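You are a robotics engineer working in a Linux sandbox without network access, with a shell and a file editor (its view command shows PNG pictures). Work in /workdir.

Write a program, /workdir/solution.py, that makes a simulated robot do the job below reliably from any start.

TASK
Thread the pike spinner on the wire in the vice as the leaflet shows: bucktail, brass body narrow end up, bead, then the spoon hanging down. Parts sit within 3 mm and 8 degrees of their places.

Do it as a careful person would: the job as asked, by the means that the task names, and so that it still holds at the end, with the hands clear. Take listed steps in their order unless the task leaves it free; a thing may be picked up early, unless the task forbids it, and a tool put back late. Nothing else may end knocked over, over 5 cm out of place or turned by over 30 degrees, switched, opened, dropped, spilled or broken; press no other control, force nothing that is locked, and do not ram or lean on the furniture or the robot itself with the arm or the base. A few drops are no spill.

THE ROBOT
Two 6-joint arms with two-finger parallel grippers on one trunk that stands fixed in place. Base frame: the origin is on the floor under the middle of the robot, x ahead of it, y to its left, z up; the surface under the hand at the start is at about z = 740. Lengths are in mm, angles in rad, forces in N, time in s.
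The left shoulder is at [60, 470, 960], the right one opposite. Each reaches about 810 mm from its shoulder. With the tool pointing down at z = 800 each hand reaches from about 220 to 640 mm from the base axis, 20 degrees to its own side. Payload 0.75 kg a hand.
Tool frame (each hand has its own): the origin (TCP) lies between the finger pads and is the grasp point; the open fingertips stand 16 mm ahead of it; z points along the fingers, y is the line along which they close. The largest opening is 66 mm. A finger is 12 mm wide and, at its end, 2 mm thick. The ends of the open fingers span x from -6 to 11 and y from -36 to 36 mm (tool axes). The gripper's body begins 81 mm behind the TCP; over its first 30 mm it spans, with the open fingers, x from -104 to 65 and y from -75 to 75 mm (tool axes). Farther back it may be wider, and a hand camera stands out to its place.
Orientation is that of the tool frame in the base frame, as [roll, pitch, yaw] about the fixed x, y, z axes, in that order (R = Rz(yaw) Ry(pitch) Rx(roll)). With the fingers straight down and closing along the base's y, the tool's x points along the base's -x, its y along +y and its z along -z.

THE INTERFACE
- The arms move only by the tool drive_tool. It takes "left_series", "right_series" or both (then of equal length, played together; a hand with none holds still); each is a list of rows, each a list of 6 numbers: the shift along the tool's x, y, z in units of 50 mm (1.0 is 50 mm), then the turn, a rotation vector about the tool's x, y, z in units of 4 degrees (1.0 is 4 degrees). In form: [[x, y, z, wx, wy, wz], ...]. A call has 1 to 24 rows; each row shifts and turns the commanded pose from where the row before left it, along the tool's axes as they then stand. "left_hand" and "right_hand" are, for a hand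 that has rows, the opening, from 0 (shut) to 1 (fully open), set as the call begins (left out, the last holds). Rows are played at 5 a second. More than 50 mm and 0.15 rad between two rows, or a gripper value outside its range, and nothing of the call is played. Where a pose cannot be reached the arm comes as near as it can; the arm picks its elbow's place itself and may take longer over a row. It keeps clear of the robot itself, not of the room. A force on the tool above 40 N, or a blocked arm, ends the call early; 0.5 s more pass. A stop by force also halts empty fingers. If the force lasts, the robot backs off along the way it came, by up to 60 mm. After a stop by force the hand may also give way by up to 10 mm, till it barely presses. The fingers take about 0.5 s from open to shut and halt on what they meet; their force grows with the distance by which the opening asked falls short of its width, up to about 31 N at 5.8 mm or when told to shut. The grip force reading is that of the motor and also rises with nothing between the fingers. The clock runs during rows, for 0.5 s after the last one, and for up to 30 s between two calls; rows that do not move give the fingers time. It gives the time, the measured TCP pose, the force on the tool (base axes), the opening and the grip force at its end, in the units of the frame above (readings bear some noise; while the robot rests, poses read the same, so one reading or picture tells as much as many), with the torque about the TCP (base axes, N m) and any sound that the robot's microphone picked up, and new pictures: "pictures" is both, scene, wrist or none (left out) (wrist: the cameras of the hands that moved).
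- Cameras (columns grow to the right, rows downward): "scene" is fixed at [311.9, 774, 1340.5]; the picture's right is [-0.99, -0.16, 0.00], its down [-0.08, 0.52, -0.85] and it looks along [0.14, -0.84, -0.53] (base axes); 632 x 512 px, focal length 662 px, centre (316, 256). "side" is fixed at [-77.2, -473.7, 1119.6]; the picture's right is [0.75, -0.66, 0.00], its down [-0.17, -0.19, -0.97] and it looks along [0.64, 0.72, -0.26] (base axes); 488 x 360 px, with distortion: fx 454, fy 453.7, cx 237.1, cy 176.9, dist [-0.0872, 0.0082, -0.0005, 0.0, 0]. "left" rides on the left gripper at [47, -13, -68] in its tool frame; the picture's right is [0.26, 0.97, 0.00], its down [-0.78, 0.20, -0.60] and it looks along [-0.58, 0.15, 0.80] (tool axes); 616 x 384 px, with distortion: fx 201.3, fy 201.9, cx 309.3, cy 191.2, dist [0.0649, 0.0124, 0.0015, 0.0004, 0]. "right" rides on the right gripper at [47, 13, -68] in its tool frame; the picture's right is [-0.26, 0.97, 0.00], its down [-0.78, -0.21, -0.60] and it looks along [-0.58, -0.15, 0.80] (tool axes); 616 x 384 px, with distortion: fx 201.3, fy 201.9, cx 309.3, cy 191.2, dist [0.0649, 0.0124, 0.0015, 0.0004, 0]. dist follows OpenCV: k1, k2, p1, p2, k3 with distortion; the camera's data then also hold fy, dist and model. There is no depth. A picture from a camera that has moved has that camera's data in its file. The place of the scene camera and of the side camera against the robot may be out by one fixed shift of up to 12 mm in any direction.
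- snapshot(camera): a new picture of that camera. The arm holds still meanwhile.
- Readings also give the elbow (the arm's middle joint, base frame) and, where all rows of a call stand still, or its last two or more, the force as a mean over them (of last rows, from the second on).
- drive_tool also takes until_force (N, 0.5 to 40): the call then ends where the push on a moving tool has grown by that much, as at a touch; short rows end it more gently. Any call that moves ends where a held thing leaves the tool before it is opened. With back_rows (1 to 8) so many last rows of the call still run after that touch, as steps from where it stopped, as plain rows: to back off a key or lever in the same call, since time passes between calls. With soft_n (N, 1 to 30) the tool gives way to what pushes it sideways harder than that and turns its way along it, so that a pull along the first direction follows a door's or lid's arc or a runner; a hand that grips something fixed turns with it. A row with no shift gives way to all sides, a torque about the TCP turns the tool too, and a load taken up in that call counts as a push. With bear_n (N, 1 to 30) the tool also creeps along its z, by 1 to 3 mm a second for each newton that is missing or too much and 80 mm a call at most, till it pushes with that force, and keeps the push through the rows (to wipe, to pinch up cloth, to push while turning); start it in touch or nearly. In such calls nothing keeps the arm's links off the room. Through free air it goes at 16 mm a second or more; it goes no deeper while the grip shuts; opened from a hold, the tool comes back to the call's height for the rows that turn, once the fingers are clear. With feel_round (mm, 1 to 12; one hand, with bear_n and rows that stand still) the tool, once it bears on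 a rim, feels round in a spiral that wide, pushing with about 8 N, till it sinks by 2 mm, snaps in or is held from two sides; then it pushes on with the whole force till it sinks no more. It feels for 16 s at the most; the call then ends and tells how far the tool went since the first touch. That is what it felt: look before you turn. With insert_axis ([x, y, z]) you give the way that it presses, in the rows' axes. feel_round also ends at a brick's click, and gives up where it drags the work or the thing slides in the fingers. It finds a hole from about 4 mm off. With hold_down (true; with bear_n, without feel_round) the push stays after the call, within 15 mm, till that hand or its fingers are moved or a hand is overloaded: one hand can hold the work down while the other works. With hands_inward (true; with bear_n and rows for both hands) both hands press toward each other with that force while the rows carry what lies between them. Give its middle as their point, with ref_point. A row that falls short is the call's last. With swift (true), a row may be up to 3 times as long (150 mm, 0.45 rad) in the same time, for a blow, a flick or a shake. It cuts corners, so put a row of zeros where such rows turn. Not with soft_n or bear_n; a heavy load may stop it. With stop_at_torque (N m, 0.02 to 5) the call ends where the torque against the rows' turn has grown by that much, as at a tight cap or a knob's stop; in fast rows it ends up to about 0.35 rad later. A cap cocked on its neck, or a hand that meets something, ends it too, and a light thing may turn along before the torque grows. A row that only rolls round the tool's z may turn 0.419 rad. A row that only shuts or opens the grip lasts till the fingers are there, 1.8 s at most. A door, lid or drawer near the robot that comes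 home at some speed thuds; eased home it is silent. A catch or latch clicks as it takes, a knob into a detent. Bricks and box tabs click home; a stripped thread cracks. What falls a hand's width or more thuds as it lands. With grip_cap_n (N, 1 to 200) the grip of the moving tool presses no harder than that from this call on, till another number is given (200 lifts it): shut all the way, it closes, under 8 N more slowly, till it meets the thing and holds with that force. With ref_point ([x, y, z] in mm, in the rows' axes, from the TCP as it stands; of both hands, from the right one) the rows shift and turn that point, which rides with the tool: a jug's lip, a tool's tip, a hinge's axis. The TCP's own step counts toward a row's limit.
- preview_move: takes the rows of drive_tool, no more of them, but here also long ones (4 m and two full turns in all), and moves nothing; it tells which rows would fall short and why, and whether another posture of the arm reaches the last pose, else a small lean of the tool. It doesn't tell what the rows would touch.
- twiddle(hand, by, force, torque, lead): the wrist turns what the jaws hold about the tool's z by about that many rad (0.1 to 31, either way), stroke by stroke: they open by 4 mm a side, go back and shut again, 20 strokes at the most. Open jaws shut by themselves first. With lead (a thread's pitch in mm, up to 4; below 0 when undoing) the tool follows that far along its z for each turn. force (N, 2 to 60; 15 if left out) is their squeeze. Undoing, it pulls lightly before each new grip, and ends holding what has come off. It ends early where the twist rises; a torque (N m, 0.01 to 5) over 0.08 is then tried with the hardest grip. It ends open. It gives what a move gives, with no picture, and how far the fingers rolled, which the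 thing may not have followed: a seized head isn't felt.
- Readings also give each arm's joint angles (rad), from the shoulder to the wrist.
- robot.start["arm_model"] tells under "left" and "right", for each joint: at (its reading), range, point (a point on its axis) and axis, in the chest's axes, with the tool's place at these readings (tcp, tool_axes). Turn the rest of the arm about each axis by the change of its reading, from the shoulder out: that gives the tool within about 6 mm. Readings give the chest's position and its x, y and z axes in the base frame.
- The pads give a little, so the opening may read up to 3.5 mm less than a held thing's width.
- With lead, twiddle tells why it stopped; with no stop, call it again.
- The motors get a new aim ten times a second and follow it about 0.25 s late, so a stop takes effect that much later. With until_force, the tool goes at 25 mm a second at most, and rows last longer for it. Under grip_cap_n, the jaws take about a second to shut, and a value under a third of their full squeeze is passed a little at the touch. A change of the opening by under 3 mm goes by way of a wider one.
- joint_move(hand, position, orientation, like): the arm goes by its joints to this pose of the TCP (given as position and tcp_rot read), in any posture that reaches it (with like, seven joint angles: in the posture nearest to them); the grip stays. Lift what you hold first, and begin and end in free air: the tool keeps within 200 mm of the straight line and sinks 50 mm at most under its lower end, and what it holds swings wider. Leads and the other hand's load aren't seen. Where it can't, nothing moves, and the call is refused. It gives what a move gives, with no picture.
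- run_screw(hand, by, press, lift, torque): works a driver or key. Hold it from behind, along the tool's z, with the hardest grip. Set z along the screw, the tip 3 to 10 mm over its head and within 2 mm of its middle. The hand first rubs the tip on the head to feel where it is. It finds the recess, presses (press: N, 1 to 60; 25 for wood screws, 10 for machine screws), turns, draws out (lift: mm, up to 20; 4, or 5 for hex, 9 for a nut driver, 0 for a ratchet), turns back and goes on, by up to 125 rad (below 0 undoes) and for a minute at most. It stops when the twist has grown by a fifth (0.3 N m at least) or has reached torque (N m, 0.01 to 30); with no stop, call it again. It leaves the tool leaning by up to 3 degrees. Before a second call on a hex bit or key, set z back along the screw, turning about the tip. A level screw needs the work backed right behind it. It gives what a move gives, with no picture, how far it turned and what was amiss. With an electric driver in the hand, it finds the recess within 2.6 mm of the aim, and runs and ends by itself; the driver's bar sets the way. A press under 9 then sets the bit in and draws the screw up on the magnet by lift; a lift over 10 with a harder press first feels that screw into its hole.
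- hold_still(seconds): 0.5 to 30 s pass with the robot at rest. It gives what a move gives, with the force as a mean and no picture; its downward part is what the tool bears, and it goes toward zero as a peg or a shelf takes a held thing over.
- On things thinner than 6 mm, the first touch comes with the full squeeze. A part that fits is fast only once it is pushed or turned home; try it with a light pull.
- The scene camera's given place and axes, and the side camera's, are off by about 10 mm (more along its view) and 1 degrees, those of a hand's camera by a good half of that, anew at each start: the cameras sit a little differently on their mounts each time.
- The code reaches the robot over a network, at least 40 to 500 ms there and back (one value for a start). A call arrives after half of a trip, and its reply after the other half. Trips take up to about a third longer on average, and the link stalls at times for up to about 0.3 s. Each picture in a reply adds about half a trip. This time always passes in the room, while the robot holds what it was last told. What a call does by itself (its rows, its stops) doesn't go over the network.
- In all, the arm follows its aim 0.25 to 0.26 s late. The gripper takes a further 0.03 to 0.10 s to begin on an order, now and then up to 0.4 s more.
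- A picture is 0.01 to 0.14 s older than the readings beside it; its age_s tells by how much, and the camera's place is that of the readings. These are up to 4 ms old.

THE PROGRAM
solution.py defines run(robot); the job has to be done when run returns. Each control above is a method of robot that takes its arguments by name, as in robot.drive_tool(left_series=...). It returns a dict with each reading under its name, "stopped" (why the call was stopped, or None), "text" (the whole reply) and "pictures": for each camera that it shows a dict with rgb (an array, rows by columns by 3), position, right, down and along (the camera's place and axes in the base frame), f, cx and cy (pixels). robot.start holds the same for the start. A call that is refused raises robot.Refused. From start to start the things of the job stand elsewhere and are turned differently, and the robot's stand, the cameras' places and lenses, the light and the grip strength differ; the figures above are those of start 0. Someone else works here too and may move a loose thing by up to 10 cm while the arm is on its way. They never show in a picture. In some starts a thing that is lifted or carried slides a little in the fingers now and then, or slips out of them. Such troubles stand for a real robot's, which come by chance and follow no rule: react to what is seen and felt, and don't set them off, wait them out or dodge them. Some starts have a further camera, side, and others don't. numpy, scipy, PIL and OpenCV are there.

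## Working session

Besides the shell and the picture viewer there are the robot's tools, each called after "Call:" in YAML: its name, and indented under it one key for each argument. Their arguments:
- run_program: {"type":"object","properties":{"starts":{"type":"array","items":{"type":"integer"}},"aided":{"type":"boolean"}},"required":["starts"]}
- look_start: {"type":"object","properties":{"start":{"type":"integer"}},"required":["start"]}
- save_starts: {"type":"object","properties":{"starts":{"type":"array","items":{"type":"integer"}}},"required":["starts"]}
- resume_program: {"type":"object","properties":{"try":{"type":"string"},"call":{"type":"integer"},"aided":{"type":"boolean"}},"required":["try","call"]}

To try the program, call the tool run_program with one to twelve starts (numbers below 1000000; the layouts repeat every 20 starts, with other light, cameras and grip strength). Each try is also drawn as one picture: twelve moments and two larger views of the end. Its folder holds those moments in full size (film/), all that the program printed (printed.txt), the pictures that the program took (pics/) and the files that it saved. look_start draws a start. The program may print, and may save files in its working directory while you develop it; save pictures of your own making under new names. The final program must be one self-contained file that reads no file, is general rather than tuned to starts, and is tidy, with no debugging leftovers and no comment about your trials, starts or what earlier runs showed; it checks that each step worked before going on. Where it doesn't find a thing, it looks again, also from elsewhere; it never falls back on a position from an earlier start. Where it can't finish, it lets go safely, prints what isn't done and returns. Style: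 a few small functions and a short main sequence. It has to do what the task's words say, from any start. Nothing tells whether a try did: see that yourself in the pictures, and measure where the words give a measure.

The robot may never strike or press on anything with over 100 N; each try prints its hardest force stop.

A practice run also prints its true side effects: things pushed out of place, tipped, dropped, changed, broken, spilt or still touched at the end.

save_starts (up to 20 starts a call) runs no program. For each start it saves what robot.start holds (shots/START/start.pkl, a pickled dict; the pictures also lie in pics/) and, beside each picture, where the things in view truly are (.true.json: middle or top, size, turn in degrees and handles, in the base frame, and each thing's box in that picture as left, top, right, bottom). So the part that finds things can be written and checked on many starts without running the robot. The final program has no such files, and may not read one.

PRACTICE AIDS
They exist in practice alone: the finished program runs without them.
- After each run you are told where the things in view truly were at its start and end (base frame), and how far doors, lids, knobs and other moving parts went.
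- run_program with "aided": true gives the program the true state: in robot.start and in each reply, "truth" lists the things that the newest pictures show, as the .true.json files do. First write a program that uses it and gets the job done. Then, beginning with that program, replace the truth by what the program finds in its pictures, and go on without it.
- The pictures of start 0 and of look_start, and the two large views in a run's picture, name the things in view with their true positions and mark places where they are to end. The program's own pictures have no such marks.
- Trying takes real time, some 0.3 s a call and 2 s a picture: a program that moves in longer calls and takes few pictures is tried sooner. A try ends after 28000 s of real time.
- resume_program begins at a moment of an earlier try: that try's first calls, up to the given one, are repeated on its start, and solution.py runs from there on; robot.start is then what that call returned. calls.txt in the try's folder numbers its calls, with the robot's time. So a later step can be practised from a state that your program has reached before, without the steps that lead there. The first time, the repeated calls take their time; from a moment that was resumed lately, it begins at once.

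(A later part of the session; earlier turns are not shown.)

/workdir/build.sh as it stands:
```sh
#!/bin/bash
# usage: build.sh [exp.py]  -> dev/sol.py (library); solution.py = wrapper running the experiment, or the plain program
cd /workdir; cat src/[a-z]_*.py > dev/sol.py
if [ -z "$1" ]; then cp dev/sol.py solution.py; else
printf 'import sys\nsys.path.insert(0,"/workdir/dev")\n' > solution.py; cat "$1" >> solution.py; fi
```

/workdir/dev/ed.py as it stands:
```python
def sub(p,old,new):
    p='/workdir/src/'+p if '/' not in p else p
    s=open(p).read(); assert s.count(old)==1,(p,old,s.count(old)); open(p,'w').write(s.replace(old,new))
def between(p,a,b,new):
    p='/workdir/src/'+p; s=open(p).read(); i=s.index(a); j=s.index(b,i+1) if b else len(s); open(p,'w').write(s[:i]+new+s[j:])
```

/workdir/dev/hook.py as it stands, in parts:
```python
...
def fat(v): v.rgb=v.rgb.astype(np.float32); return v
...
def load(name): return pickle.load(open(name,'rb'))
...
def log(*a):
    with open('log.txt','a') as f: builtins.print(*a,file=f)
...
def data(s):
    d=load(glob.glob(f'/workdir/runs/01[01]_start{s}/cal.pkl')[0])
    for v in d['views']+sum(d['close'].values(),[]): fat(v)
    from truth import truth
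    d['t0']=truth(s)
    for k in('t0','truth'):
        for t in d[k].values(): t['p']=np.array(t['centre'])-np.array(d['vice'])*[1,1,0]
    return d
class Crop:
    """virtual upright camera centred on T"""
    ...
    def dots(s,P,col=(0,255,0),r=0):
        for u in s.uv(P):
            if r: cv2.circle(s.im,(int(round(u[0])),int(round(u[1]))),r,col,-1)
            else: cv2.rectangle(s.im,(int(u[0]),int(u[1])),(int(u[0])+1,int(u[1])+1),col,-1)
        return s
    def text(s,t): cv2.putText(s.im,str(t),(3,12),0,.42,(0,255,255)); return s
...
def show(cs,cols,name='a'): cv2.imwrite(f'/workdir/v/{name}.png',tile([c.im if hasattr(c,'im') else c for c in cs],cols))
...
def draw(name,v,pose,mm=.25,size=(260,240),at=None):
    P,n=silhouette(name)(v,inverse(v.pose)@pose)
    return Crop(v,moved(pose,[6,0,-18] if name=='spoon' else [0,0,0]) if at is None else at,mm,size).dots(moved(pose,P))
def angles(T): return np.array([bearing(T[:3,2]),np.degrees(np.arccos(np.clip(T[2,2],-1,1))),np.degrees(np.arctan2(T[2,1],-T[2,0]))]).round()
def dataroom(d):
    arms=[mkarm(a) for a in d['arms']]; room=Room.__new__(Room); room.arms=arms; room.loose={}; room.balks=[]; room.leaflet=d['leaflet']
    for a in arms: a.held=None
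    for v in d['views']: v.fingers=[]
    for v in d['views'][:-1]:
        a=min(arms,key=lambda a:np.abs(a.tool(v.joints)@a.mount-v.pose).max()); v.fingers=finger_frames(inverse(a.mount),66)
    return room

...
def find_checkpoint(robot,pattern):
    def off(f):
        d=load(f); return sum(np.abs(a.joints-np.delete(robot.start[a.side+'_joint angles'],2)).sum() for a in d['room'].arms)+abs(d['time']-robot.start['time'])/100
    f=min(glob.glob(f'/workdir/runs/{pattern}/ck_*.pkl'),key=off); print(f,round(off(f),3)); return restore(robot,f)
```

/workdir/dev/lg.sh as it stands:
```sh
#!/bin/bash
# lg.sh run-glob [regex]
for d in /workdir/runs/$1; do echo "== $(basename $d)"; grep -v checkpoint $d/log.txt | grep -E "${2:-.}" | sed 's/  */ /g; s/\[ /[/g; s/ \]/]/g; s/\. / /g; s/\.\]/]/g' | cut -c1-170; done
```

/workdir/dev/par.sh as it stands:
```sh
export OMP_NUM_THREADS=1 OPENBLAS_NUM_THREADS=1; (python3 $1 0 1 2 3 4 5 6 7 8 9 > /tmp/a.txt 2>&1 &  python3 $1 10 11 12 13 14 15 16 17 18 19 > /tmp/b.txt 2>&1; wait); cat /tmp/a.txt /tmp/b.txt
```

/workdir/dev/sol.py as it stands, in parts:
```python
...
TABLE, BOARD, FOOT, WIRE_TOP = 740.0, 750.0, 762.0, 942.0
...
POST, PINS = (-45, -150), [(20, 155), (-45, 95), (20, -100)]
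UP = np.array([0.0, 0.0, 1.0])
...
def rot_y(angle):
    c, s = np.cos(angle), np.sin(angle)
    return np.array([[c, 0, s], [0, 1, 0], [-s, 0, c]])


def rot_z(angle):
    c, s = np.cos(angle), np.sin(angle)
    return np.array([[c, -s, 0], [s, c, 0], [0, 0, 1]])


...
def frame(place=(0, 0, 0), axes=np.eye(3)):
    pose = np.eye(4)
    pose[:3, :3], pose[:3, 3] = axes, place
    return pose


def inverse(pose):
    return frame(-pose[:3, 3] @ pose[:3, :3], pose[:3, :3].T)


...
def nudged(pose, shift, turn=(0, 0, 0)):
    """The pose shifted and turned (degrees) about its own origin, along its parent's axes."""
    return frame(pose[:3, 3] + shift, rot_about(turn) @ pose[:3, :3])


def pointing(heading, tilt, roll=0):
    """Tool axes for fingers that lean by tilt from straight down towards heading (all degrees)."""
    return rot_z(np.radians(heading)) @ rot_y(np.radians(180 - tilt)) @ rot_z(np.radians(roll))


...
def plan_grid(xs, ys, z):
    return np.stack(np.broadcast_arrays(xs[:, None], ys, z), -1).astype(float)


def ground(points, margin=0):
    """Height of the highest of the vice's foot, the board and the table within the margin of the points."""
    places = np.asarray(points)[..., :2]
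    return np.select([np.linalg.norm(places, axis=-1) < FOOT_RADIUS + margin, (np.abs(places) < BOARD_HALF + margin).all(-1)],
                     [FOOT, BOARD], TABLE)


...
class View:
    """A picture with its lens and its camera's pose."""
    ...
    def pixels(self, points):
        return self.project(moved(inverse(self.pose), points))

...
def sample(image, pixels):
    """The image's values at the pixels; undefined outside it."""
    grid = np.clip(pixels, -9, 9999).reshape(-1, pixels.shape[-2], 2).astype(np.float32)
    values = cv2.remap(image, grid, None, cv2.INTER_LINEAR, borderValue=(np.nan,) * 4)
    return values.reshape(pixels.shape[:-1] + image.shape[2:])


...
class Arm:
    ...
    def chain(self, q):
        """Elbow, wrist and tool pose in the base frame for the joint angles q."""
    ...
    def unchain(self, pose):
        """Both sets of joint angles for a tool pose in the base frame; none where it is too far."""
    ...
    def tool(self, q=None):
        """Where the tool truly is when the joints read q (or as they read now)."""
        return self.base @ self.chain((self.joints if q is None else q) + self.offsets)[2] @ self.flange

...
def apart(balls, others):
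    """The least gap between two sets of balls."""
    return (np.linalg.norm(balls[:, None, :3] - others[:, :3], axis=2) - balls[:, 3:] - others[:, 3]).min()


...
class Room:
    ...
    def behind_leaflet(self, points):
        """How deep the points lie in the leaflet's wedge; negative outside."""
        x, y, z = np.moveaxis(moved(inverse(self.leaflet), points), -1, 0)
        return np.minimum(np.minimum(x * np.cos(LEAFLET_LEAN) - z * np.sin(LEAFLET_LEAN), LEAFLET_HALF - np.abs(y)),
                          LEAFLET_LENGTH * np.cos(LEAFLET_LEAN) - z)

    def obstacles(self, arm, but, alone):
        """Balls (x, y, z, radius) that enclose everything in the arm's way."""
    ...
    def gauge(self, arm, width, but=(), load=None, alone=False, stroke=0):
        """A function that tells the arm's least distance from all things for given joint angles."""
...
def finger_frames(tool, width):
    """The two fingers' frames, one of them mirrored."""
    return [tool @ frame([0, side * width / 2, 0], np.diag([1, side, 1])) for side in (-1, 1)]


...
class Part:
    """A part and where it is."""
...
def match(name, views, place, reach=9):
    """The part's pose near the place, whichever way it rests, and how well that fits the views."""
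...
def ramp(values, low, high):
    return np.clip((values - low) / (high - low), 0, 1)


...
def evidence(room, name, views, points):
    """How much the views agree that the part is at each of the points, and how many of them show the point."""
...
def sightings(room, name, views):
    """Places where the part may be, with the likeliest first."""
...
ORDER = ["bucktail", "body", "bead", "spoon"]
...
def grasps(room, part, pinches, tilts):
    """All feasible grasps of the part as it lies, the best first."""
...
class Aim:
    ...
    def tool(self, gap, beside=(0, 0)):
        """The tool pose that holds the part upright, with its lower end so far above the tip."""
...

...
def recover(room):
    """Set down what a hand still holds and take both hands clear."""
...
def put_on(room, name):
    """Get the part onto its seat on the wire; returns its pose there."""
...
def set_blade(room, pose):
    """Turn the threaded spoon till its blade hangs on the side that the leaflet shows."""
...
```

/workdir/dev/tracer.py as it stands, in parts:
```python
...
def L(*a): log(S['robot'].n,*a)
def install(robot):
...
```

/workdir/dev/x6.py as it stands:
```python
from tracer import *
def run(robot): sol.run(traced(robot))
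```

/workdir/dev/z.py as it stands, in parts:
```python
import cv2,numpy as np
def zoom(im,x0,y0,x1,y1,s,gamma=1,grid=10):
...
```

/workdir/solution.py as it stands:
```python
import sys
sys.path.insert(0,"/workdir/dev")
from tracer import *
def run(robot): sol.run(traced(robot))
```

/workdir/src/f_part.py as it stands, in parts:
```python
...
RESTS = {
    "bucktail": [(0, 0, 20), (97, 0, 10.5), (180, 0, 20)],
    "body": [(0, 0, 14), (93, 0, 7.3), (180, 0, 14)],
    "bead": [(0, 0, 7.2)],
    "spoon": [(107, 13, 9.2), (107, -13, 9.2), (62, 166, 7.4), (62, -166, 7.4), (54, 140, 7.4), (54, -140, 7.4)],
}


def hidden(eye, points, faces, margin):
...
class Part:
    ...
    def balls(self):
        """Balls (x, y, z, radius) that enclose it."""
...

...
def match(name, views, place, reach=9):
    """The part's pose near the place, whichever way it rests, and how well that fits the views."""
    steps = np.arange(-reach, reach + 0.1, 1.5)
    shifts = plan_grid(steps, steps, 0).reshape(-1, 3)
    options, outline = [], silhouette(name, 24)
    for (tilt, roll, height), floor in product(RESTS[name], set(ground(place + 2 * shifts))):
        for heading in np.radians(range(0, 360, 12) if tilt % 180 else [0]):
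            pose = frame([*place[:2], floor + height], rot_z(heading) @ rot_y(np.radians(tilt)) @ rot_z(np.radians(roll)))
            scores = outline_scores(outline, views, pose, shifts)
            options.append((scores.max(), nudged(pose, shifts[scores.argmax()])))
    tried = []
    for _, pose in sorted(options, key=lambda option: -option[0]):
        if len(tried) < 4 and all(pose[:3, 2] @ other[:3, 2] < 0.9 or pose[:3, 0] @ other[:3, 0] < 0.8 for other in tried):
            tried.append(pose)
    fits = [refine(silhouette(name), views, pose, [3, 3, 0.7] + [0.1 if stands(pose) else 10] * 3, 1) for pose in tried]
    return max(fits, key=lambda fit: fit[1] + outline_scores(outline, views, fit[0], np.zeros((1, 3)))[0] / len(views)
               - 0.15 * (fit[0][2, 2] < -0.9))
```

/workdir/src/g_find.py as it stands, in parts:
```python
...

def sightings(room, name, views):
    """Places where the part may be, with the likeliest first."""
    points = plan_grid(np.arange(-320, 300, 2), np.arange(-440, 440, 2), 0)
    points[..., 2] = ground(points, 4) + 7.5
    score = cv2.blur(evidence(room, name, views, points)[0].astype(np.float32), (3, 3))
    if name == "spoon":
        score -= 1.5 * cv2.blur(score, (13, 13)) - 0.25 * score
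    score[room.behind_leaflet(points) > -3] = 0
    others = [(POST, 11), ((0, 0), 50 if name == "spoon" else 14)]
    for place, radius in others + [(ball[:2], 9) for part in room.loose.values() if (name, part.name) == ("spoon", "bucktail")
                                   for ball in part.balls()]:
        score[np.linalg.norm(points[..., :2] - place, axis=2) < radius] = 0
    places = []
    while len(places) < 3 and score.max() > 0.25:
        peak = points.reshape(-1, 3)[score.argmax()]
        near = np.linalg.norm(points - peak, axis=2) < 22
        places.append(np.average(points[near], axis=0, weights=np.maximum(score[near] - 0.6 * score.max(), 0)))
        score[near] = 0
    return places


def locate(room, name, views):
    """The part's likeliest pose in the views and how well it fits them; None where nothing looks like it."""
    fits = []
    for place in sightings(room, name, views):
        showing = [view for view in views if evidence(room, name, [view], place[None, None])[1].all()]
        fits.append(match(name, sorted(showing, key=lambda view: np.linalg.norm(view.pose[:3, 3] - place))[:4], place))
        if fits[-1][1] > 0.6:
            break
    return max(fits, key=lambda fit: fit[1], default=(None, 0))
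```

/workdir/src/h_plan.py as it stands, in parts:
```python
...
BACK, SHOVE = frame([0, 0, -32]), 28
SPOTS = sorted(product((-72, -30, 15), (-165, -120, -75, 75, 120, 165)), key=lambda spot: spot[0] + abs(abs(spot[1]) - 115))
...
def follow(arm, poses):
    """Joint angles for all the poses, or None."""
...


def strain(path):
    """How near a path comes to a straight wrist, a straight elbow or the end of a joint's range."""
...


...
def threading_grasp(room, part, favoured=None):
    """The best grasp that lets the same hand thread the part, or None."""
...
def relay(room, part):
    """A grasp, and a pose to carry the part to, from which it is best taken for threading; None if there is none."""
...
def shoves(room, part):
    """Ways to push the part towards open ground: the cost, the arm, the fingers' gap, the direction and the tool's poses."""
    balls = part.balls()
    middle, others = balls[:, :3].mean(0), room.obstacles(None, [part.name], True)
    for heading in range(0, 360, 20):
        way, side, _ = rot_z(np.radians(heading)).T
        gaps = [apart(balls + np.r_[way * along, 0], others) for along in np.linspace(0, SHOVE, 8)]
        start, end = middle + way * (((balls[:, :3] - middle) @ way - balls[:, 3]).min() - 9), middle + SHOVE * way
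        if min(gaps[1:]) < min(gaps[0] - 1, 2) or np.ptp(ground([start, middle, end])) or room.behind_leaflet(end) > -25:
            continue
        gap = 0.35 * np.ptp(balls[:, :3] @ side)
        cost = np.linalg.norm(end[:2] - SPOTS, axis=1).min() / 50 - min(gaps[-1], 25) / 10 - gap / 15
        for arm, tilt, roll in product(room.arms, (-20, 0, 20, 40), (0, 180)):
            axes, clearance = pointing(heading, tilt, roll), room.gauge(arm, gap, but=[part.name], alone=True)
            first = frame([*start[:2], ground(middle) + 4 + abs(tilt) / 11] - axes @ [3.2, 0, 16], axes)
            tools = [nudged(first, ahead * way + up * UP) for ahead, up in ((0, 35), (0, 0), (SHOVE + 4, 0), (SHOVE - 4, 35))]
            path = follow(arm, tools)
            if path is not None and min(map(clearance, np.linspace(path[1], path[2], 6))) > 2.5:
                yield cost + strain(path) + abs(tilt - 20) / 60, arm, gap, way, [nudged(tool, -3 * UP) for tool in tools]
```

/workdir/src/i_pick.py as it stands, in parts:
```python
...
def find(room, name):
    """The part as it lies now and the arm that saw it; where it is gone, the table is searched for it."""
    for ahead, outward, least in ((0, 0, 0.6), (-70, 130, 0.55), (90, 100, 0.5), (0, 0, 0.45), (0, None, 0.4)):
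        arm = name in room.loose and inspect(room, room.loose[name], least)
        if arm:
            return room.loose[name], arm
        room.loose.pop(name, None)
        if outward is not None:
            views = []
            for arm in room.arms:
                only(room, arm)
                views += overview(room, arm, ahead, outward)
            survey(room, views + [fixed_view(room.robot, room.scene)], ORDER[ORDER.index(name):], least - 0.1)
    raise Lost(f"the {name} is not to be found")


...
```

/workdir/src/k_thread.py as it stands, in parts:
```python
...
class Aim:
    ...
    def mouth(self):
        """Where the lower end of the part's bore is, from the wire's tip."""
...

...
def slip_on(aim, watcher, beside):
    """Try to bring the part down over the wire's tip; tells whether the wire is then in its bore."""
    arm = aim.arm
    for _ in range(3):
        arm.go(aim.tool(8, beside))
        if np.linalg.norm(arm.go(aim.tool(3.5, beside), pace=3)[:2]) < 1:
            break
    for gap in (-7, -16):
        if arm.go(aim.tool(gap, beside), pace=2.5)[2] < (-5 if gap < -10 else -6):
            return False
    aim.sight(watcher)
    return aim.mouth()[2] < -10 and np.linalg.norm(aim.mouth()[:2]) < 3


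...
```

```bash
cd /workdir/dev && cat > t42.py <<'EOF'
from hook import *
import sys
old=sol.likeness
def new(view,name):
    board = sample(view.rgb, view.pixels(plan_grid(np.arange(-100, 101, 5), np.arange(-200, 201, 5), BOARD))).reshape(-1, 3)
    board = board[board.max(1) > 45]
    white = np.median(board, axis=0) if len(board) > 150 else np.full(3, np.median(view.light))
    red, green, blue = np.moveaxis(np.log((view.rgb + 8) / (white + 8)), -1, 0)
    return old(view,name)*cv2.erode(ramp(red-green,-.3,-.15),np.ones((7,7)))
for s in map(int,sys.argv[1:]):
    d=data(s); room=dataroom(d); t=d['t0']['spoon']['p']; views=d['views']
    for k in ORDER[:3]: room.loose[k]=Part(k,frame(d['t0'][k]['p']))
    sol.likeness=new; out=[]
    for p in sightings(room,'spoon',views):
        showing = [view for view in views if evidence(room, 'spoon', [view], p[None, None])[1].all()]
        pose,fit=match('spoon', sorted(showing, key=lambda view: np.linalg.norm(view.pose[:3, 3] - p))[:4], p)
        out.append(('T' if np.linalg.norm((p-t)[:2])<32 else str(p[:2].round().astype(int)))+f' n{len(showing)} {fit:.2f} |')
    print(s,*out)
EOF
time bash par.sh t42.py
```

```text
0 T n9 0.79 | [-70 428] n3 0.43 | [ 23 425] n4 0.53 |
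1 T n8 0.90 | [-67 428] n4 0.53 | [ 29 424] n5 0.55 |
2 T n6 0.92 | [-68 429] n1 0.51 | [ 25 427] n2 0.49 |
3 [-301  191] n1 0.57 | T n7 0.87 | [-69 428] n4 0.36 |
4 T n8 0.84 | [-290 -230] n2 0.53 | [-69 428] n4 0.53 |
5 T n5 0.77 | [-70 429] n2 0.54 | [ 22 425] n2 0.57 |
6 T n9 0.91 | [-68 426] n3 0.50 | [ 25 424] n3 0.55 |
7 T n8 0.85 | [-68 427] n3 0.50 | [-261   63] n1 0.45 |
8 T n9 0.89 | [ 26 425] n4 0.54 | [-70 427] n4 0.50 |
9 T n7 0.87 |
10 T n10 0.82 | [-302  167] n1 0.50 |
11 T n5 0.75 | [ 28 426] n2 0.58 | [ 129 -369] n1 0.78 |
12 T n8 0.82 | [-282  229] n1 0.51 | [ 23 425] n3 0.52 |
13 T n4 0.65 | [ 26 423] n4 0.47 | [-239 -141] n1 0.42 |
14 T n8 0.83 | [-70 428] n2 0.59 | [ 21 427] n4 0.51 |
15 T n11 0.89 | [ 25 425] n4 0.47 | [-70 428] n3 0.42 |
16 T n6 0.84 | [-70 428] n4 0.53 | T n6 0.52 |
17 T n5 0.94 | [ 27 425] n4 0.53 | [-69 429] n2 0.51 |
18 T n8 0.85 | [-69 428] n3 0.48 | [ 25 426] n3 0.55 |
19 T n6 0.76 | [-69 428] n3 0.52 | [ 23 426] n4 0.54 |
real	0m55.113s
user	1m44.642s
sys	0m1.099s
```

```bash
cd /workdir/dev && cat > rv.py <<'EOF'
from hook import *
import json
def num(f): return int(f.split('/')[-1].split('_')[0])
def pic(f):
    j=json.load(open(f[:-4]+'.json')); j['rgb']=cv2.imread(f)[...,::-1]; return View(j)
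class Run:
    def __init__(s,run,ck=None):
        s.R=R=f'/workdir/runs/{run}/'; cks=sorted(glob.glob(R+'ck_*'),key=lambda f:int(f.split('_')[-1][:-4]))
        s.room=load(R+f'ck_{ck}.pkl' if ck else cks[-1])['room']; s.given={}; s.files=sorted(glob.glob(R+'pics/*.png'),key=num)
        f=sorted(glob.glob(R+'d_seat_*'),key=lambda f:int(f.split('_')[-1][:-4]))[0]; call=int(f.split('_')[-1][:-4])
        for v in load(f)[1]:
            fat(v); best=min((f for f in s.files if 'scene' not in f and call-30<num(f)<call+90),key=lambda f:np.abs(pic(f).rgb-v.rgb).mean())
            side=best.split('_')[-1][:-4]; arm=s.room.arms[side=='right']; s.given[side]=inverse(arm.chain(v.joints)[2])@pic(best).pose
    def view(s,f,width=66):
        v=pic(f); side=f.split('_')[-1][:-4]
        if side=='scene': v.pose=s.room.scene; return v
        arm=s.room.arms[side=='right']; q=min(arm.unchain(v.pose@inverse(s.given[side])),key=lambda q:abs(q[3])); v.joints=q
        v.pose=arm.tool(q)@arm.mount; v.fingers=finger_frames(inverse(arm.mount),width); return v
    def surveys(s):
        F=[k for k,f in enumerate(s.files) if 'scene' in f and k>12]
        return [[s.view(f) for f in s.files[k-10:k+1]] for k in F[:4]]
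EOF
cat > t43.py <<'EOF'
from rv import *
r=Run('039_start44'); room=r.room; room.loose={}
cs=[]
for views in r.surveys():
    P=plan_grid(np.arange(-80,80,2),np.arange(-80,80,2),0); P[...,2]=ground(P,4)+7.5
    score = cv2.blur(evidence(room, 'spoon', views, P)[0].astype(np.float32), (3, 3)); score -= 1.5 * cv2.blur(score, (13, 13)) - 0.25 * score
    im=cv2.resize(np.clip(score*400,0,255).astype(np.uint8),None,fx=4,fy=4,interpolation=0); im=cv2.cvtColor(im,cv2.COLOR_GRAY2BGR); cv2.circle(im,(160,160),90,(0,255,0)); cv2.circle(im,(160+2*29,160-2*17),4,(0,0,255)); cs.append(im)
    near=sorted(views,key=lambda v:np.linalg.norm(v.pose[:3,3]-[0,0,760]))[:4]
    print(score.max().round(2),P.reshape(-1,3)[score.argmax()],[(round(f,2),p[:3,3].round(),angles(p)) for p,f in [match('spoon',near,np.array([-17,29,769.]))]])
show(cs,4)
EOF
rm -f ../v/a.png; time python3 t43.py
```

```text
0.16 [-44.  -14.  769.5] [(np.float64(0.45), array([-27.,  39., 759.]), array([ 14., 106., -10.]))]
0.34 [-42.   16.  769.5] [(np.float64(0.8), array([-10.,  28., 772.]), array([ 52., 107.,   9.]))]
0.44 [  2.   52.  757.5] [(np.float64(0.54), array([-23.,  22., 757.]), array([-153.,   72.,  171.]))]
0.26 [-38.  -18.  769.5] [(np.float64(0.53), array([ -9.,  29., 772.]), array([ 54., 108.,   9.]))]
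real	0m15.339s
user	0m15.055s
sys	0m0.292s
```

View /workdir/v/a.png

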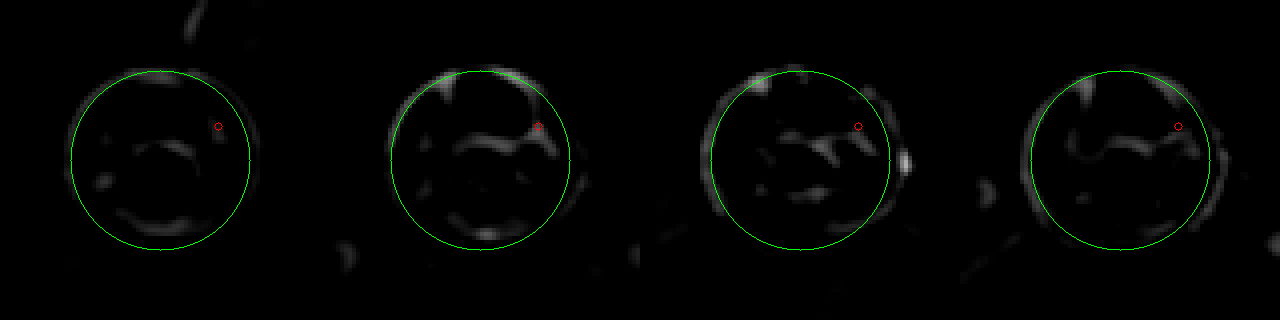

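```bash
cd /workdir/dev && python3 - <<'EOF'
from ed import *
sub('f_part.py','''    "spoon": [(107, 13, 9.2), (107, -13, 9.2), (62, 166, 7.4), (62, -166, 7.4), (54, 140, 7.4), (54, -140, 7.4)],
}
''','''    "spoon": [(107, 13, 9.2), (107, -13, 9.2), (62, 166, 7.4), (62, -166, 7.4), (54, 140, 7.4), (54, -140, 7.4)],
}
SPOON_ON_A_STEP = [(80, 0, 5.8), (130, 0, 8), (38, 180, 8.3), (86, 180, 5)]
''')
sub('f_part.py','''    for (tilt, roll, height), floor in product(RESTS[name], set(ground(place + 2 * shifts))):''','''    rests = RESTS[name] + SPOON_ON_A_STEP * bool(name == "spoon" and np.ptp(ground(place + 4 * shifts)))
    for (tilt, roll, height), floor in product(rests, set(ground(place + 2 * shifts))):''')
between('g_find.py','def sightings','zzzz' and None,'''def sightings(room, name, views):
    """Places where the part may be, with the likeliest first; the spoon's sleeve would not show on the vice's dark foot."""
    points = plan_grid(np.arange(-320, 300, 2), np.arange(-410, 410, 2), 0)
    points[..., 2] = ground(points, 4) + 7.5
    score = cv2.blur(evidence(room, name, views, points)[0].astype(np.float32), (3, 3))
    if name == "spoon":
        score -= 1.5 * cv2.blur(score, (13, 13)) - 0.25 * score
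    score[room.behind_leaflet(points) > -3] = 0
    others = [(POST, 11), ((0, 0), 50 if name == "spoon" else 14)]
    for place, radius in others + [(ball[:2], 9) for part in room.loose.values() if (name, part.name) == ("spoon", "bucktail")
                                   for ball in part.balls()]:
        score[np.linalg.norm(points[..., :2] - place, axis=2) < radius] = 0
    places = []
    while len(places) < 4 and score.max() > 0.25:
        peak = points.reshape(-1, 3)[score.argmax()]
        near = np.linalg.norm(points - peak, axis=2) < 22
        places.append(np.average(points[near], axis=0, weights=np.maximum(score[near] - 0.6 * score.max(), 0)))
        score[near] = 0
    return places + [rot_z(angle) @ [33, 0, FOOT + 7.5] for angle in np.radians(range(0, 360, 36)) if name == "spoon"]


def locate(room, name, views):
    """The part's likeliest pose in the views and how well it fits them; None where nothing looks like it."""
    best = (None, 0)
    for place in sightings(room, name, views):
        showing = [view for view in views if evidence(room, name, [view], place[None, None])[1].all()]
        if len(showing) > 1 and best[1] < 0.62:
            pose, fit = match(name, sorted(showing, key=lambda view: np.linalg.norm(view.pose[:3, 3] - place))[:4], place)
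            best = max(best, (pose, fit * min(1, 0.4 + 0.2 * len(showing))), key=lambda found: found[1])
    return best
''')
sub('i_pick.py','(0, 0, 0.45), (0, None, 0.4)','(0, 0, 0.5), (0, None, 0.45)')
sub('h_plan.py','''        if min(gaps[1:]) < min(gaps[0] - 1, 2) or np.ptp(ground([start, middle, end])) or room.behind_leaflet(end) > -25:
''','''        uphill = ground([start, end]).max() > ground(middle)
        if min(gaps[1:]) < min(gaps[0] - 1, 2) or uphill or room.behind_leaflet(end) > -25:
''')
sub('k_thread.py','np.linalg.norm(aim.mouth()[:2]) < 3\n','np.linalg.norm(aim.mouth()[:2]) < aim.grasp.width / 3\n')
EOF
cd .. && ./build.sh dev/x6.py && cd dev && cat > t43.py <<'EOF'
from rv import *
cs=[]
for run,f in (('039_start44','d_match_527'),('039_start35','d_match_575')):
    r=Run(run); room=r.room; room.loose={}
    for views in r.surveys():
        t=time.time(); p,fit=locate(room,'spoon',views); print(run,round(fit,2),p is not None and (p[:3,3].round(),angles(p)),round(time.time()-t))
    name,V,place,o=load(r.R+f+'.pkl'); V=[fat(v) for v in V]
    p,fit=match(name,V,place); print('match',round(fit,2),p[:3,3],angles(p))
    if fit<.75: p,fit=locate(room,name,V); print('locate',round(fit,2),p[:3,3],angles(p))
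    cs+=[draw(name,v,p,.4,(300,260)) for v in V]
    part=room.loose['spoon']=Part('spoon',p); room.balks=[]
    g=threading_grasp(room,part); print('grasp',g and (g.arm.side,g.cost,g.hold[:3,2:].T)); o=relay(room,part); print('relay',o and (o[0].arm.side,o[0].cost)); print('shoves',[(round(s[0],1),s[1].side,s[3].round(1)) for s in sorted(shoves(room,part),key=lambda s:s[0])[:3]])
show(cs,6)
EOF
rm -f ../v/a.png; time python3 t43.py
```

```text
039_start44 0.91 (array([-91.,  52., 759.]), array([147., 108.,  12.])) 4
039_start44 0.77 (array([-10.,  29., 772.]), array([ 53., 108.,   8.])) 18
039_start44 0.64 (array([-18.,  11., 759.]), array([-119.,  110.,   -2.])) 30
039_start44 0.72 (array([ -9.,  29., 772.]), array([ 54., 108.,   9.])) 21
match 0.47 [ -5.55  42.85 754.21] [ 51.  86. 179.]
locate 0.55 [ -9.82  27.78 771.53] [ 55. 107.   9.]
grasp ('left', np.float64(1.9775033704072869), array([[-0.94,  0.  , -0.34],
       [ 3.79, -0.  , 11.51]]))
relay ('left', np.float64(1.3525523185269215))
shoves [(np.float64(1.1), 'left', array([-0.2, -1. ,  0. ])), (np.float64(1.9), 'right', array([0.5, 0.9, 0. ])), (np.float64(2.0), 'right', array([0.8, 0.6, 0. ]))]
039_start35 0.91 (array([ 46.,  94., 759.]), array([ 62., 106.,  12.])) 3
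039_start35 0.89 (array([ 48.,  94., 760.]), array([ 61., 107.,  14.])) 3
039_start35 0.87 (array([ 41., 101., 759.]), array([ 62., 107.,  12.])) 3
039_start35 0.94 (array([-56.,  56., 759.]), array([ 74., 108.,  -5.])) 4
match 0.54 [-28.65  43.87 756.62] [  97.   64. -170.]
locate 0.54 [-27.11  43.06 755.78] [104.  81.   5.]
grasp None
relay None
shoves []
real	2m44.257s
user	2m41.985s
sys	0m0.734s
```

View /workdir/v/a.png

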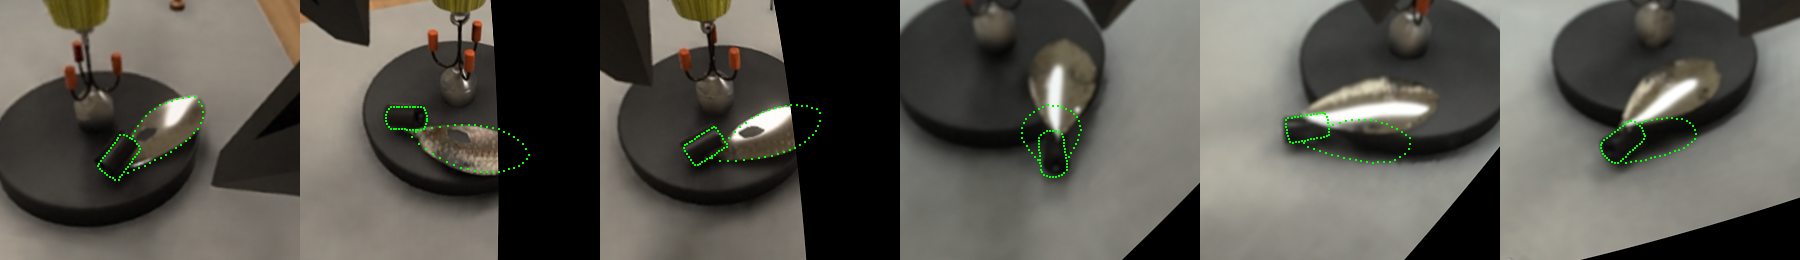

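```bash
cd /workdir/dev && python3 - <<'EOF'
from ed import *
sub('f_part.py','[(80, 0, 5.8), (130, 0, 8), (38, 180, 8.3), (86, 180, 5)]','[(128, 0, 8), (90, 0, 9.5), (78, 180, 5.7), (48, 180, 8)]')
EOF
cd .. && ./build.sh dev/x6.py && cd dev && sed -i "s/for run,f in (('039_start44','d_match_527'),('039_start35','d_match_575'))/for run,f in (('039_start35','d_match_575'),('039_start35','d_match_619'))/; s/in r.surveys():/in []:/" t43.py && rm -f ../v/a.png; time python3 t43.py
```

```text
match 0.77 [-28.38  43.72 756.22] [ 96.  78. 178.]
grasp None
relay None
shoves []
match 0.79 [-28.21  44.08 756.14] [ 96.  77. 179.]
grasp None
relay None
shoves []
real	0m9.191s
user	0m9.062s
sys	0m0.297s
```

View /workdir/v/a.png

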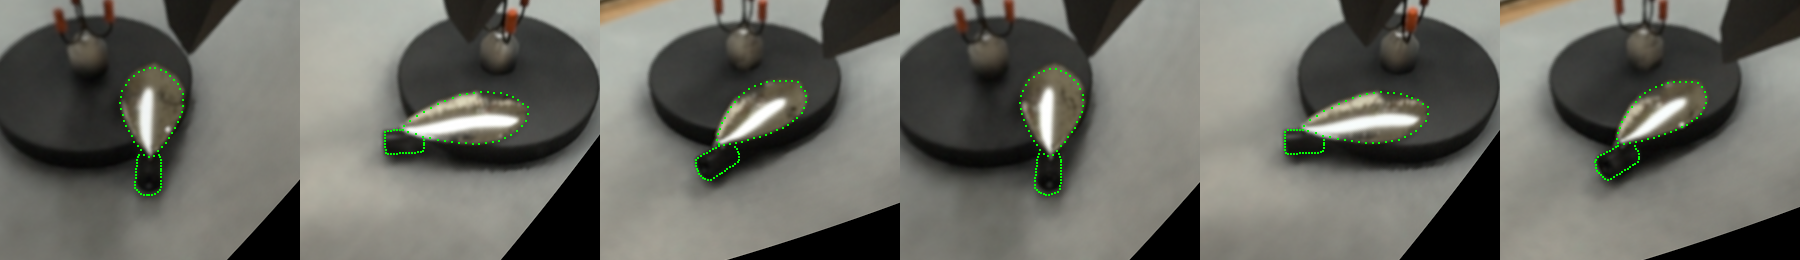

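```bash
cd /workdir/dev && cat > t44.py <<'EOF'
from rv import *
room=load('/workdir/runs/039_start35/'+sorted(f for f in __import__('os').listdir('/workdir/runs/039_start35') if f.startswith('ck_'))[-1])['room']; room.loose={}; room.balks=[]
def P(x,y,z,h,t,r): return frame([x,y,z],rot_z(np.radians(h))@rot_y(np.radians(t))@rot_z(np.radians(r)))
g0=sol.ground
cases=[P(-28.3,44,756.2,96,78,179)]+[frame(axes=rot_z(np.radians(a)))@P(-28.3,44,756.2,96,78,179) for a in (60,120,180,240,300)]+[frame(axes=rot_z(np.radians(a)))@P(-9.8,27.8,771.5,55,107,9) for a in (0,90,180,270)]
for m in (3,0.5):
  sol.ground=lambda p,margin=0:g0(p,m if margin==3 else margin)
  for p in cases:
    part=room.loose['spoon']=Part('spoon',p)
    g=threading_grasp(room,part); c=grasps(room, part, PINCHES[part.name], range(-180, 180, 12)); s=sorted(shoves(room,part),key=lambda s:s[0])
    print(m,p[:3,3].round(),'grasp',g and (g.arm.side,round(g.cost,1)),'carry',len(c),'shoves',len(s))
EOF
time python3 t44.py
```

```text
3 [-28.  44. 756.] grasp None carry 0 shoves 0
3 [-52.  -3. 756.] grasp None carry 0 shoves 0
3 [-24. -47. 756.] grasp None carry 0 shoves 0
3 [ 28. -44. 756.] grasp None carry 0 shoves 0
3 [ 52.   3. 756.] grasp None carry 0 shoves 0
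3 [ 24.  47. 756.] grasp None carry 0 shoves 0
3 [-10.  28. 772.] grasp ('left', np.float64(1.9)) carry 7 shoves 3
3 [-28. -10. 772.] grasp ('left', np.float64(2.1)) carry 13 shoves 0
3 [ 10. -28. 772.] grasp None carry 1 shoves 1
3 [ 28.  10. 772.] grasp None carry 0 shoves 0
0.5 [-28.  44. 756.] grasp None carry 0 shoves 0
0.5 [-52.  -3. 756.] grasp None carry 1 shoves 0
0.5 [-24. -47. 756.] grasp None carry 0 shoves 0
0.5 [ 28. -44. 756.] grasp None carry 0 shoves 0
0.5 [ 52.   3. 756.] grasp None carry 0 shoves 0
0.5 [ 24.  47. 756.] grasp None carry 0 shoves 0
0.5 [-10.  28. 772.] grasp ('left', np.float64(1.9)) carry 7 shoves 3
0.5 [-28. -10. 772.] grasp ('left', np.float64(2.1)) carry 13 shoves 0
0.5 [ 10. -28. 772.] grasp None carry 1 shoves 1
0.5 [ 28.  10. 772.] grasp None carry 0 shoves 0
real	0m10.598s
user	0m10.690s
sys	0m0.084s
```

```bash
cd /workdir/dev && cp ../src/h_plan.py /tmp/h_plan.bak && python3 - <<'EOF'
from ed import *
between('h_plan.py','def shoves',None,'''def shoves(room, part):
    """Ways to push the part towards open ground: the cost, the arm, the fingers' gap, the direction and the tool's poses."""
    balls = part.balls()
    middle, others = balls[:, :3].mean(0), room.obstacles(None, [part.name], True)
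    for heading in range(0, 360, 20):
        way, side, _ = rot_z(np.radians(heading)).T
        gaps = [apart(balls + np.r_[way * along, 0], others) for along in np.linspace(0, SHOVE, 8)]
        start, end = middle + way * (((balls[:, :3] - middle) @ way - balls[:, 3]).min() - 9), middle + SHOVE * way
        uphill = ground([start, end]).max() > ground(middle)
        if min(gaps[1:]) < min(gaps[0] - 3, 2) or uphill or room.behind_leaflet(end) > -25:
            continue
        cost = np.linalg.norm(end[:2] - SPOTS, axis=1).min() / 50 - min(gaps[-1], 25) / 10
        for arm, turn, tilt, roll in product(room.arms, (0, 60, -60, 120, -120), (-20, 0, 20, 40), (0, 180)):
            gap = 0 if turn else 0.35 * np.ptp(balls[:, :3] @ side)
            axes = pointing(heading + turn, tilt, roll)
            first = frame([*start[:2], ground(middle) + 4 + abs(tilt) / 11] - axes @ [3.2, 0, 16], axes)
            tools = [nudged(first, ahead * way + up * UP) for ahead, up in ((0, 35), (0, 0), (SHOVE + 4, 0), (SHOVE - 4, 35))]
            path, clearance = follow(arm, tools), room.gauge(arm, gap, but=[part.name], alone=True)
            if path is not None and min(map(clearance, [path[0], *np.linspace(path[1], path[2], 6), path[3]])) > 2.5:
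                price = cost + strain(path) + abs(tilt - 20) / 60 - gap / 8
                yield price, arm, gap, way, [nudged(tool, -3 * UP) for tool in tools]


''')
EOF
cd .. && ./build.sh dev/x6.py && cd dev && sed -i 's/for m in (3,0.5)/for m in (3,)/; s/.shoves.,len(s))/"shoves",len(s),[(round(o[0],1),o[1].side,round(o[2]),o[3].round(1).tolist()) for o in s[:1]])/' t44.py && time python3 t44.py
```

```text
3 [-28.  44. 756.] grasp None carry 0 shoves 9 [(np.float64(1.3), 'left', 0, [0.5, 0.9, 0.0])]
3 [-52.  -3. 756.] grasp None carry 0 shoves 9 [(np.float64(1.3), 'left', 0, [-0.2, -1.0, 0.0])]
3 [-24. -47. 756.] grasp None carry 0 shoves 2 [(np.float64(1.0), 'right', 0, [0.8, -0.6, 0.0])]
3 [ 28. -44. 756.] grasp None carry 0 shoves 0 []
3 [ 52.   3. 756.] grasp None carry 0 shoves 1 [(np.float64(2.3), 'left', 0, [0.8, -0.6, 0.0])]
3 [ 24.  47. 756.] grasp None carry 0 shoves 8 [(np.float64(1.1), 'left', 0, [-0.9, 0.3, 0.0])]
3 [-10.  28. 772.] grasp ('left', np.float64(1.9)) carry 7 shoves 16 [(np.float64(0.5), 'left', 10, [-0.2, -1.0, 0.0])]
3 [-28. -10. 772.] grasp ('left', np.float64(2.1)) carry 13 shoves 4 [(np.float64(1.5), 'right', 0, [0.8, -0.6, 0.0])]
3 [ 10. -28. 772.] grasp None carry 1 shoves 1 [(np.float64(1.0), 'right', 10, [0.2, 1.0, 0.0])]
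3 [ 28.  10. 772.] grasp None carry 0 shoves 8 [(np.float64(1.7), 'left', 0, [-0.9, 0.3, 0.0])]
real	0m16.035s
user	0m16.018s
sys	0m0.086s
```

```bash
cd /workdir && ls runs/039_start35/ck_* runs/039_start44/ck_* | tr '\n' ' ' && cat > dev/x8.py <<'EOF'
from tracer import *
def run(robot):
    robot,room,d=find_checkpoint(robot,'039_start[34][54]'); install(robot)
    try: set_blade(room,put_on(room,'spoon')); L('done')
    except Trouble as t: L('PRINT Not done',t)
    recover(room)
EOF
./build.sh dev/x8.py
```

```text
runs/039_start35/ck_131.pkl runs/039_start35/ck_194.pkl runs/039_start35/ck_254.pkl runs/039_start35/ck_311.pkl runs/039_start35/ck_378.pkl runs/039_start35/ck_42.pkl runs/039_start35/ck_529.pkl runs/039_start44/ck_105.pkl runs/039_start44/ck_1160.pkl runs/039_start44/ck_1314.pkl runs/039_start44/ck_1461.pkl runs/039_start44/ck_1610.pkl runs/039_start44/ck_164.pkl runs/039_start44/ck_1757.pkl runs/039_start44/ck_1947.pkl runs/039_start44/ck_221.pkl runs/039_start44/ck_290.pkl runs/039_start44/ck_42.pkl runs/039_start44/ck_429.pkl runs/039_start44/ck_620.pkl runs/039_start44/ck_774.pkl runs/039_start44/ck_968.pkl 
```

Call:
resume_program:
  try: "runs/039_start35"
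  call: 529
  aided: true

```text
start 35: the program ran to its end; ended at 1245 s after 107 calls; force stops 0; side effects: none; picture: runs/041_start35/film.png
truly, at the start (base frame, mm): yellow bucktail middle [477.0, 146.0, 771.0], turned -89.0 degrees; brass spinner body middle [443.0, 246.0, 764.0], turned 17.0 degrees; red bead middle [416.0, 29.0, 757.0], turned 115.0 degrees; spinner spoon middle [549.0, 133.0, 758.0], turned -157.0 degrees; spinner vice middle [520.0, 50.0, 846.0], turned -90.0 degrees; spinner board middle [520.0, 50.0, 779.0], turned -90.0 degrees
truly, at the end (base frame, mm): yellow bucktail middle [519.0, 53.0, 832.0], turned 28.0 degrees; brass spinner body middle [519.0, 53.0, 866.0], turned 53.0 degrees; red bead middle [519.0, 53.0, 887.0], turned 73.0 degrees; spinner spoon middle [518.0, 48.0, 880.0], turned -88.0 degrees
/workdir/runs/039_start35/ck_529.pkl 0.111
```

Call:
resume_program:
  try: "runs/039_start44"
  call: 290
  aided: true

```text
start 44: the program ran to its end; ended at 1032 s after 211 calls; force stops 0; side effects: none; picture: runs/042_start44/film.png
truly, at the start (base frame, mm): yellow bucktail middle [532.0, 301.0, 760.0], turned 135.0 degrees; brass spinner body middle [621.0, 72.0, 764.0], turned 39.0 degrees; red bead middle [457.0, -153.0, 757.0], turned 59.0 degrees; spinner spoon middle [447.0, 88.0, 758.0], turned -71.0 degrees; spinner vice middle [520.0, 50.0, 846.0], turned -90.0 degrees; spinner board middle [520.0, 50.0, 779.0], turned -90.0 degrees; pike spinner leaflet middle [765.0, 32.0, 873.0], turned -95.0 degrees
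truly, at the end (base frame, mm): yellow bucktail middle [529.0, 53.0, 832.0], turned 52.0 degrees; brass spinner body middle [529.0, 53.0, 866.0], turned 16.0 degrees; red bead middle [529.0, 53.0, 887.0], turned 41.0 degrees; spinner spoon middle [529.0, 49.0, 880.0], turned -90.0 degrees
/workdir/runs/039_start44/ck_290.pkl 0.152
368 Trying again: the wire is not to be seen.
```

```bash
cd /workdir; dev/lg.sh '04[12]_*' '.' | cut -c1-150
```

```text
== 041_start35
566 survey spoon [-18 31 771]
576 match spoon 3 0.83 [-17 31.8 772.5] [36 106 -11] true [-39 23 771] y-111 t106
576 pick spoon left 1.2 hold [3.83 0 11.51] [-0.94 0 -0.34] heading -93
592 picked w 8.2 hold [4.39 -1.47 11.75]
597 alone [4.7 0.2 13.1] 0.72
608 sight tip [4.7 -3.4 943] mouth [0.9 5.3 12.6] hold [5.5 -0.1 11.5] 0.76 true [-1 1 940] y-94 t3
611 sight tip [4.7 -3.3 943.2] mouth [0.7 0.7 11.2] hold [5.3 -0.2 11.9] 0.68 true [-2 -3 938] y-93 t1
617 sight tip [4.8 -3.6 943.7] mouth [-0.3 0.6 -17.1] hold [5.3 -0.1 12] 0.74 true [-3 -4 910] y-93 t1
621 lowered [-0.2 0.5 902.1] [1.3, -0.6, 2.2]
622 swivel left [-95 -90] w 8.2 at [4.1 -2.8 903.1] [-85 0 -5] yaw -90
634 seat spoon 2 0.78 [-0.4 -0.6 901.2] [-103 8 11] yaw -92 true [-2 -2 880] y-88 t7 vice true [-2 3 846] y-90 t0
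634 done
== 042_start44
327 survey spoon [-44 47 759]
337 match spoon 3 0.91 [-43.9 47.7 760] [-149 107 13] true [-25 57 758] y-7 t107
337 pick spoon left -0.1 hold [4.31 -0 10.21] [-0.99 0 -0.14] heading -43
350 picked w 8.4 hold [5.23 0.14 10.15]
355 alone [4.5 -0.1 11] 0.93
368 PRINT Trying again: the wire is not to be seen.
379 set down [-85.3 114.1 760.5] [-149 107 13]
419 survey spoon [-85 113 759]
428 match spoon 3 0.93 [-85.1 113.6 759.6] [-149 107 13] true [-66 122 758] y-7 t107
428 pick spoon left -0.7 hold [4.41 0 10.05] [-1 0 -0.03] heading -43
440 picked w 8.4 hold [4.3 -0.63 10.08]
445 alone [4.3 -0.1 9.6] 0.94
REFUSED joint_move it found no way there; nothing moved
461 SIGHT tip [8.5 4.7 942.2] mouth [-6.5 3.1 19.1] hold [4.3 0 9.5] 0.89 true [9 2 947] y-38 t0
REFUSED joint_move it found no way there; nothing moved
464 sight tip [8.1 4.9 941.8] mouth [-6.2 3.7 20] hold [4.3 -0 9.4] 0.96 true [8 3 947] y-38 t0
467 sight tip [8.3 4.8 942] mouth [-0.3 -0.2 9.2] hold [4.3 -0.1 9.5] 0.97 true [15 -1 937] y-38 t0
473 sight tip [8.7 4.6 942.2] mouth [-0.7 -0.7 -16.1] hold [4.6 -0.2 9] 0.87 true [15 -2 911] y-38 t0
477 lowered [-0.3 -0.2 902.2] [-2.9, 4.1, 3.1]
485 swivel left [-39 -90] w 8.4 at [8.4 5.5 902.2] [-126 0 36] yaw -90
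497 seat spoon 2 0.8 [0.4 0.4 901.3] [-85 8 -4] yaw -89 true [9 -1 880] y-90 t7 vice true [10 3 846] y-102 t0
497 done
```

```bash
cd /workdir/dev && ls ../runs/042_start44/pics | grep scene; cat > t45.py <<'EOF'
from rv import *
room=load('/workdir/runs/039_start44/ck_290.pkl')['room']; cs=[]
for run in('039_start44','042_start44'):
  for f in [f for f in sorted(glob.glob(f'/workdir/runs/{run}/pics/*scene.png'),key=num)][:4]:
    v=pic(f); v.pose=room.scene; a=np.linspace(0,6.28,60)
    cs.append(Crop(v,[0,0,800],.8,(300,400)).dots(np.c_[45*np.cos(a),45*np.sin(a),0*a+762]).dots(np.outer(np.arange(900,943,4),UP)).text(run+' '+f.split('/')[-1]))
show(cs,4)
EOF
rm -f ../v/a.png; python3 t45.py
```

```text
375_scene.json
375_scene.png
433_scene.json
433_scene.png
471_scene.json
471_scene.png
```

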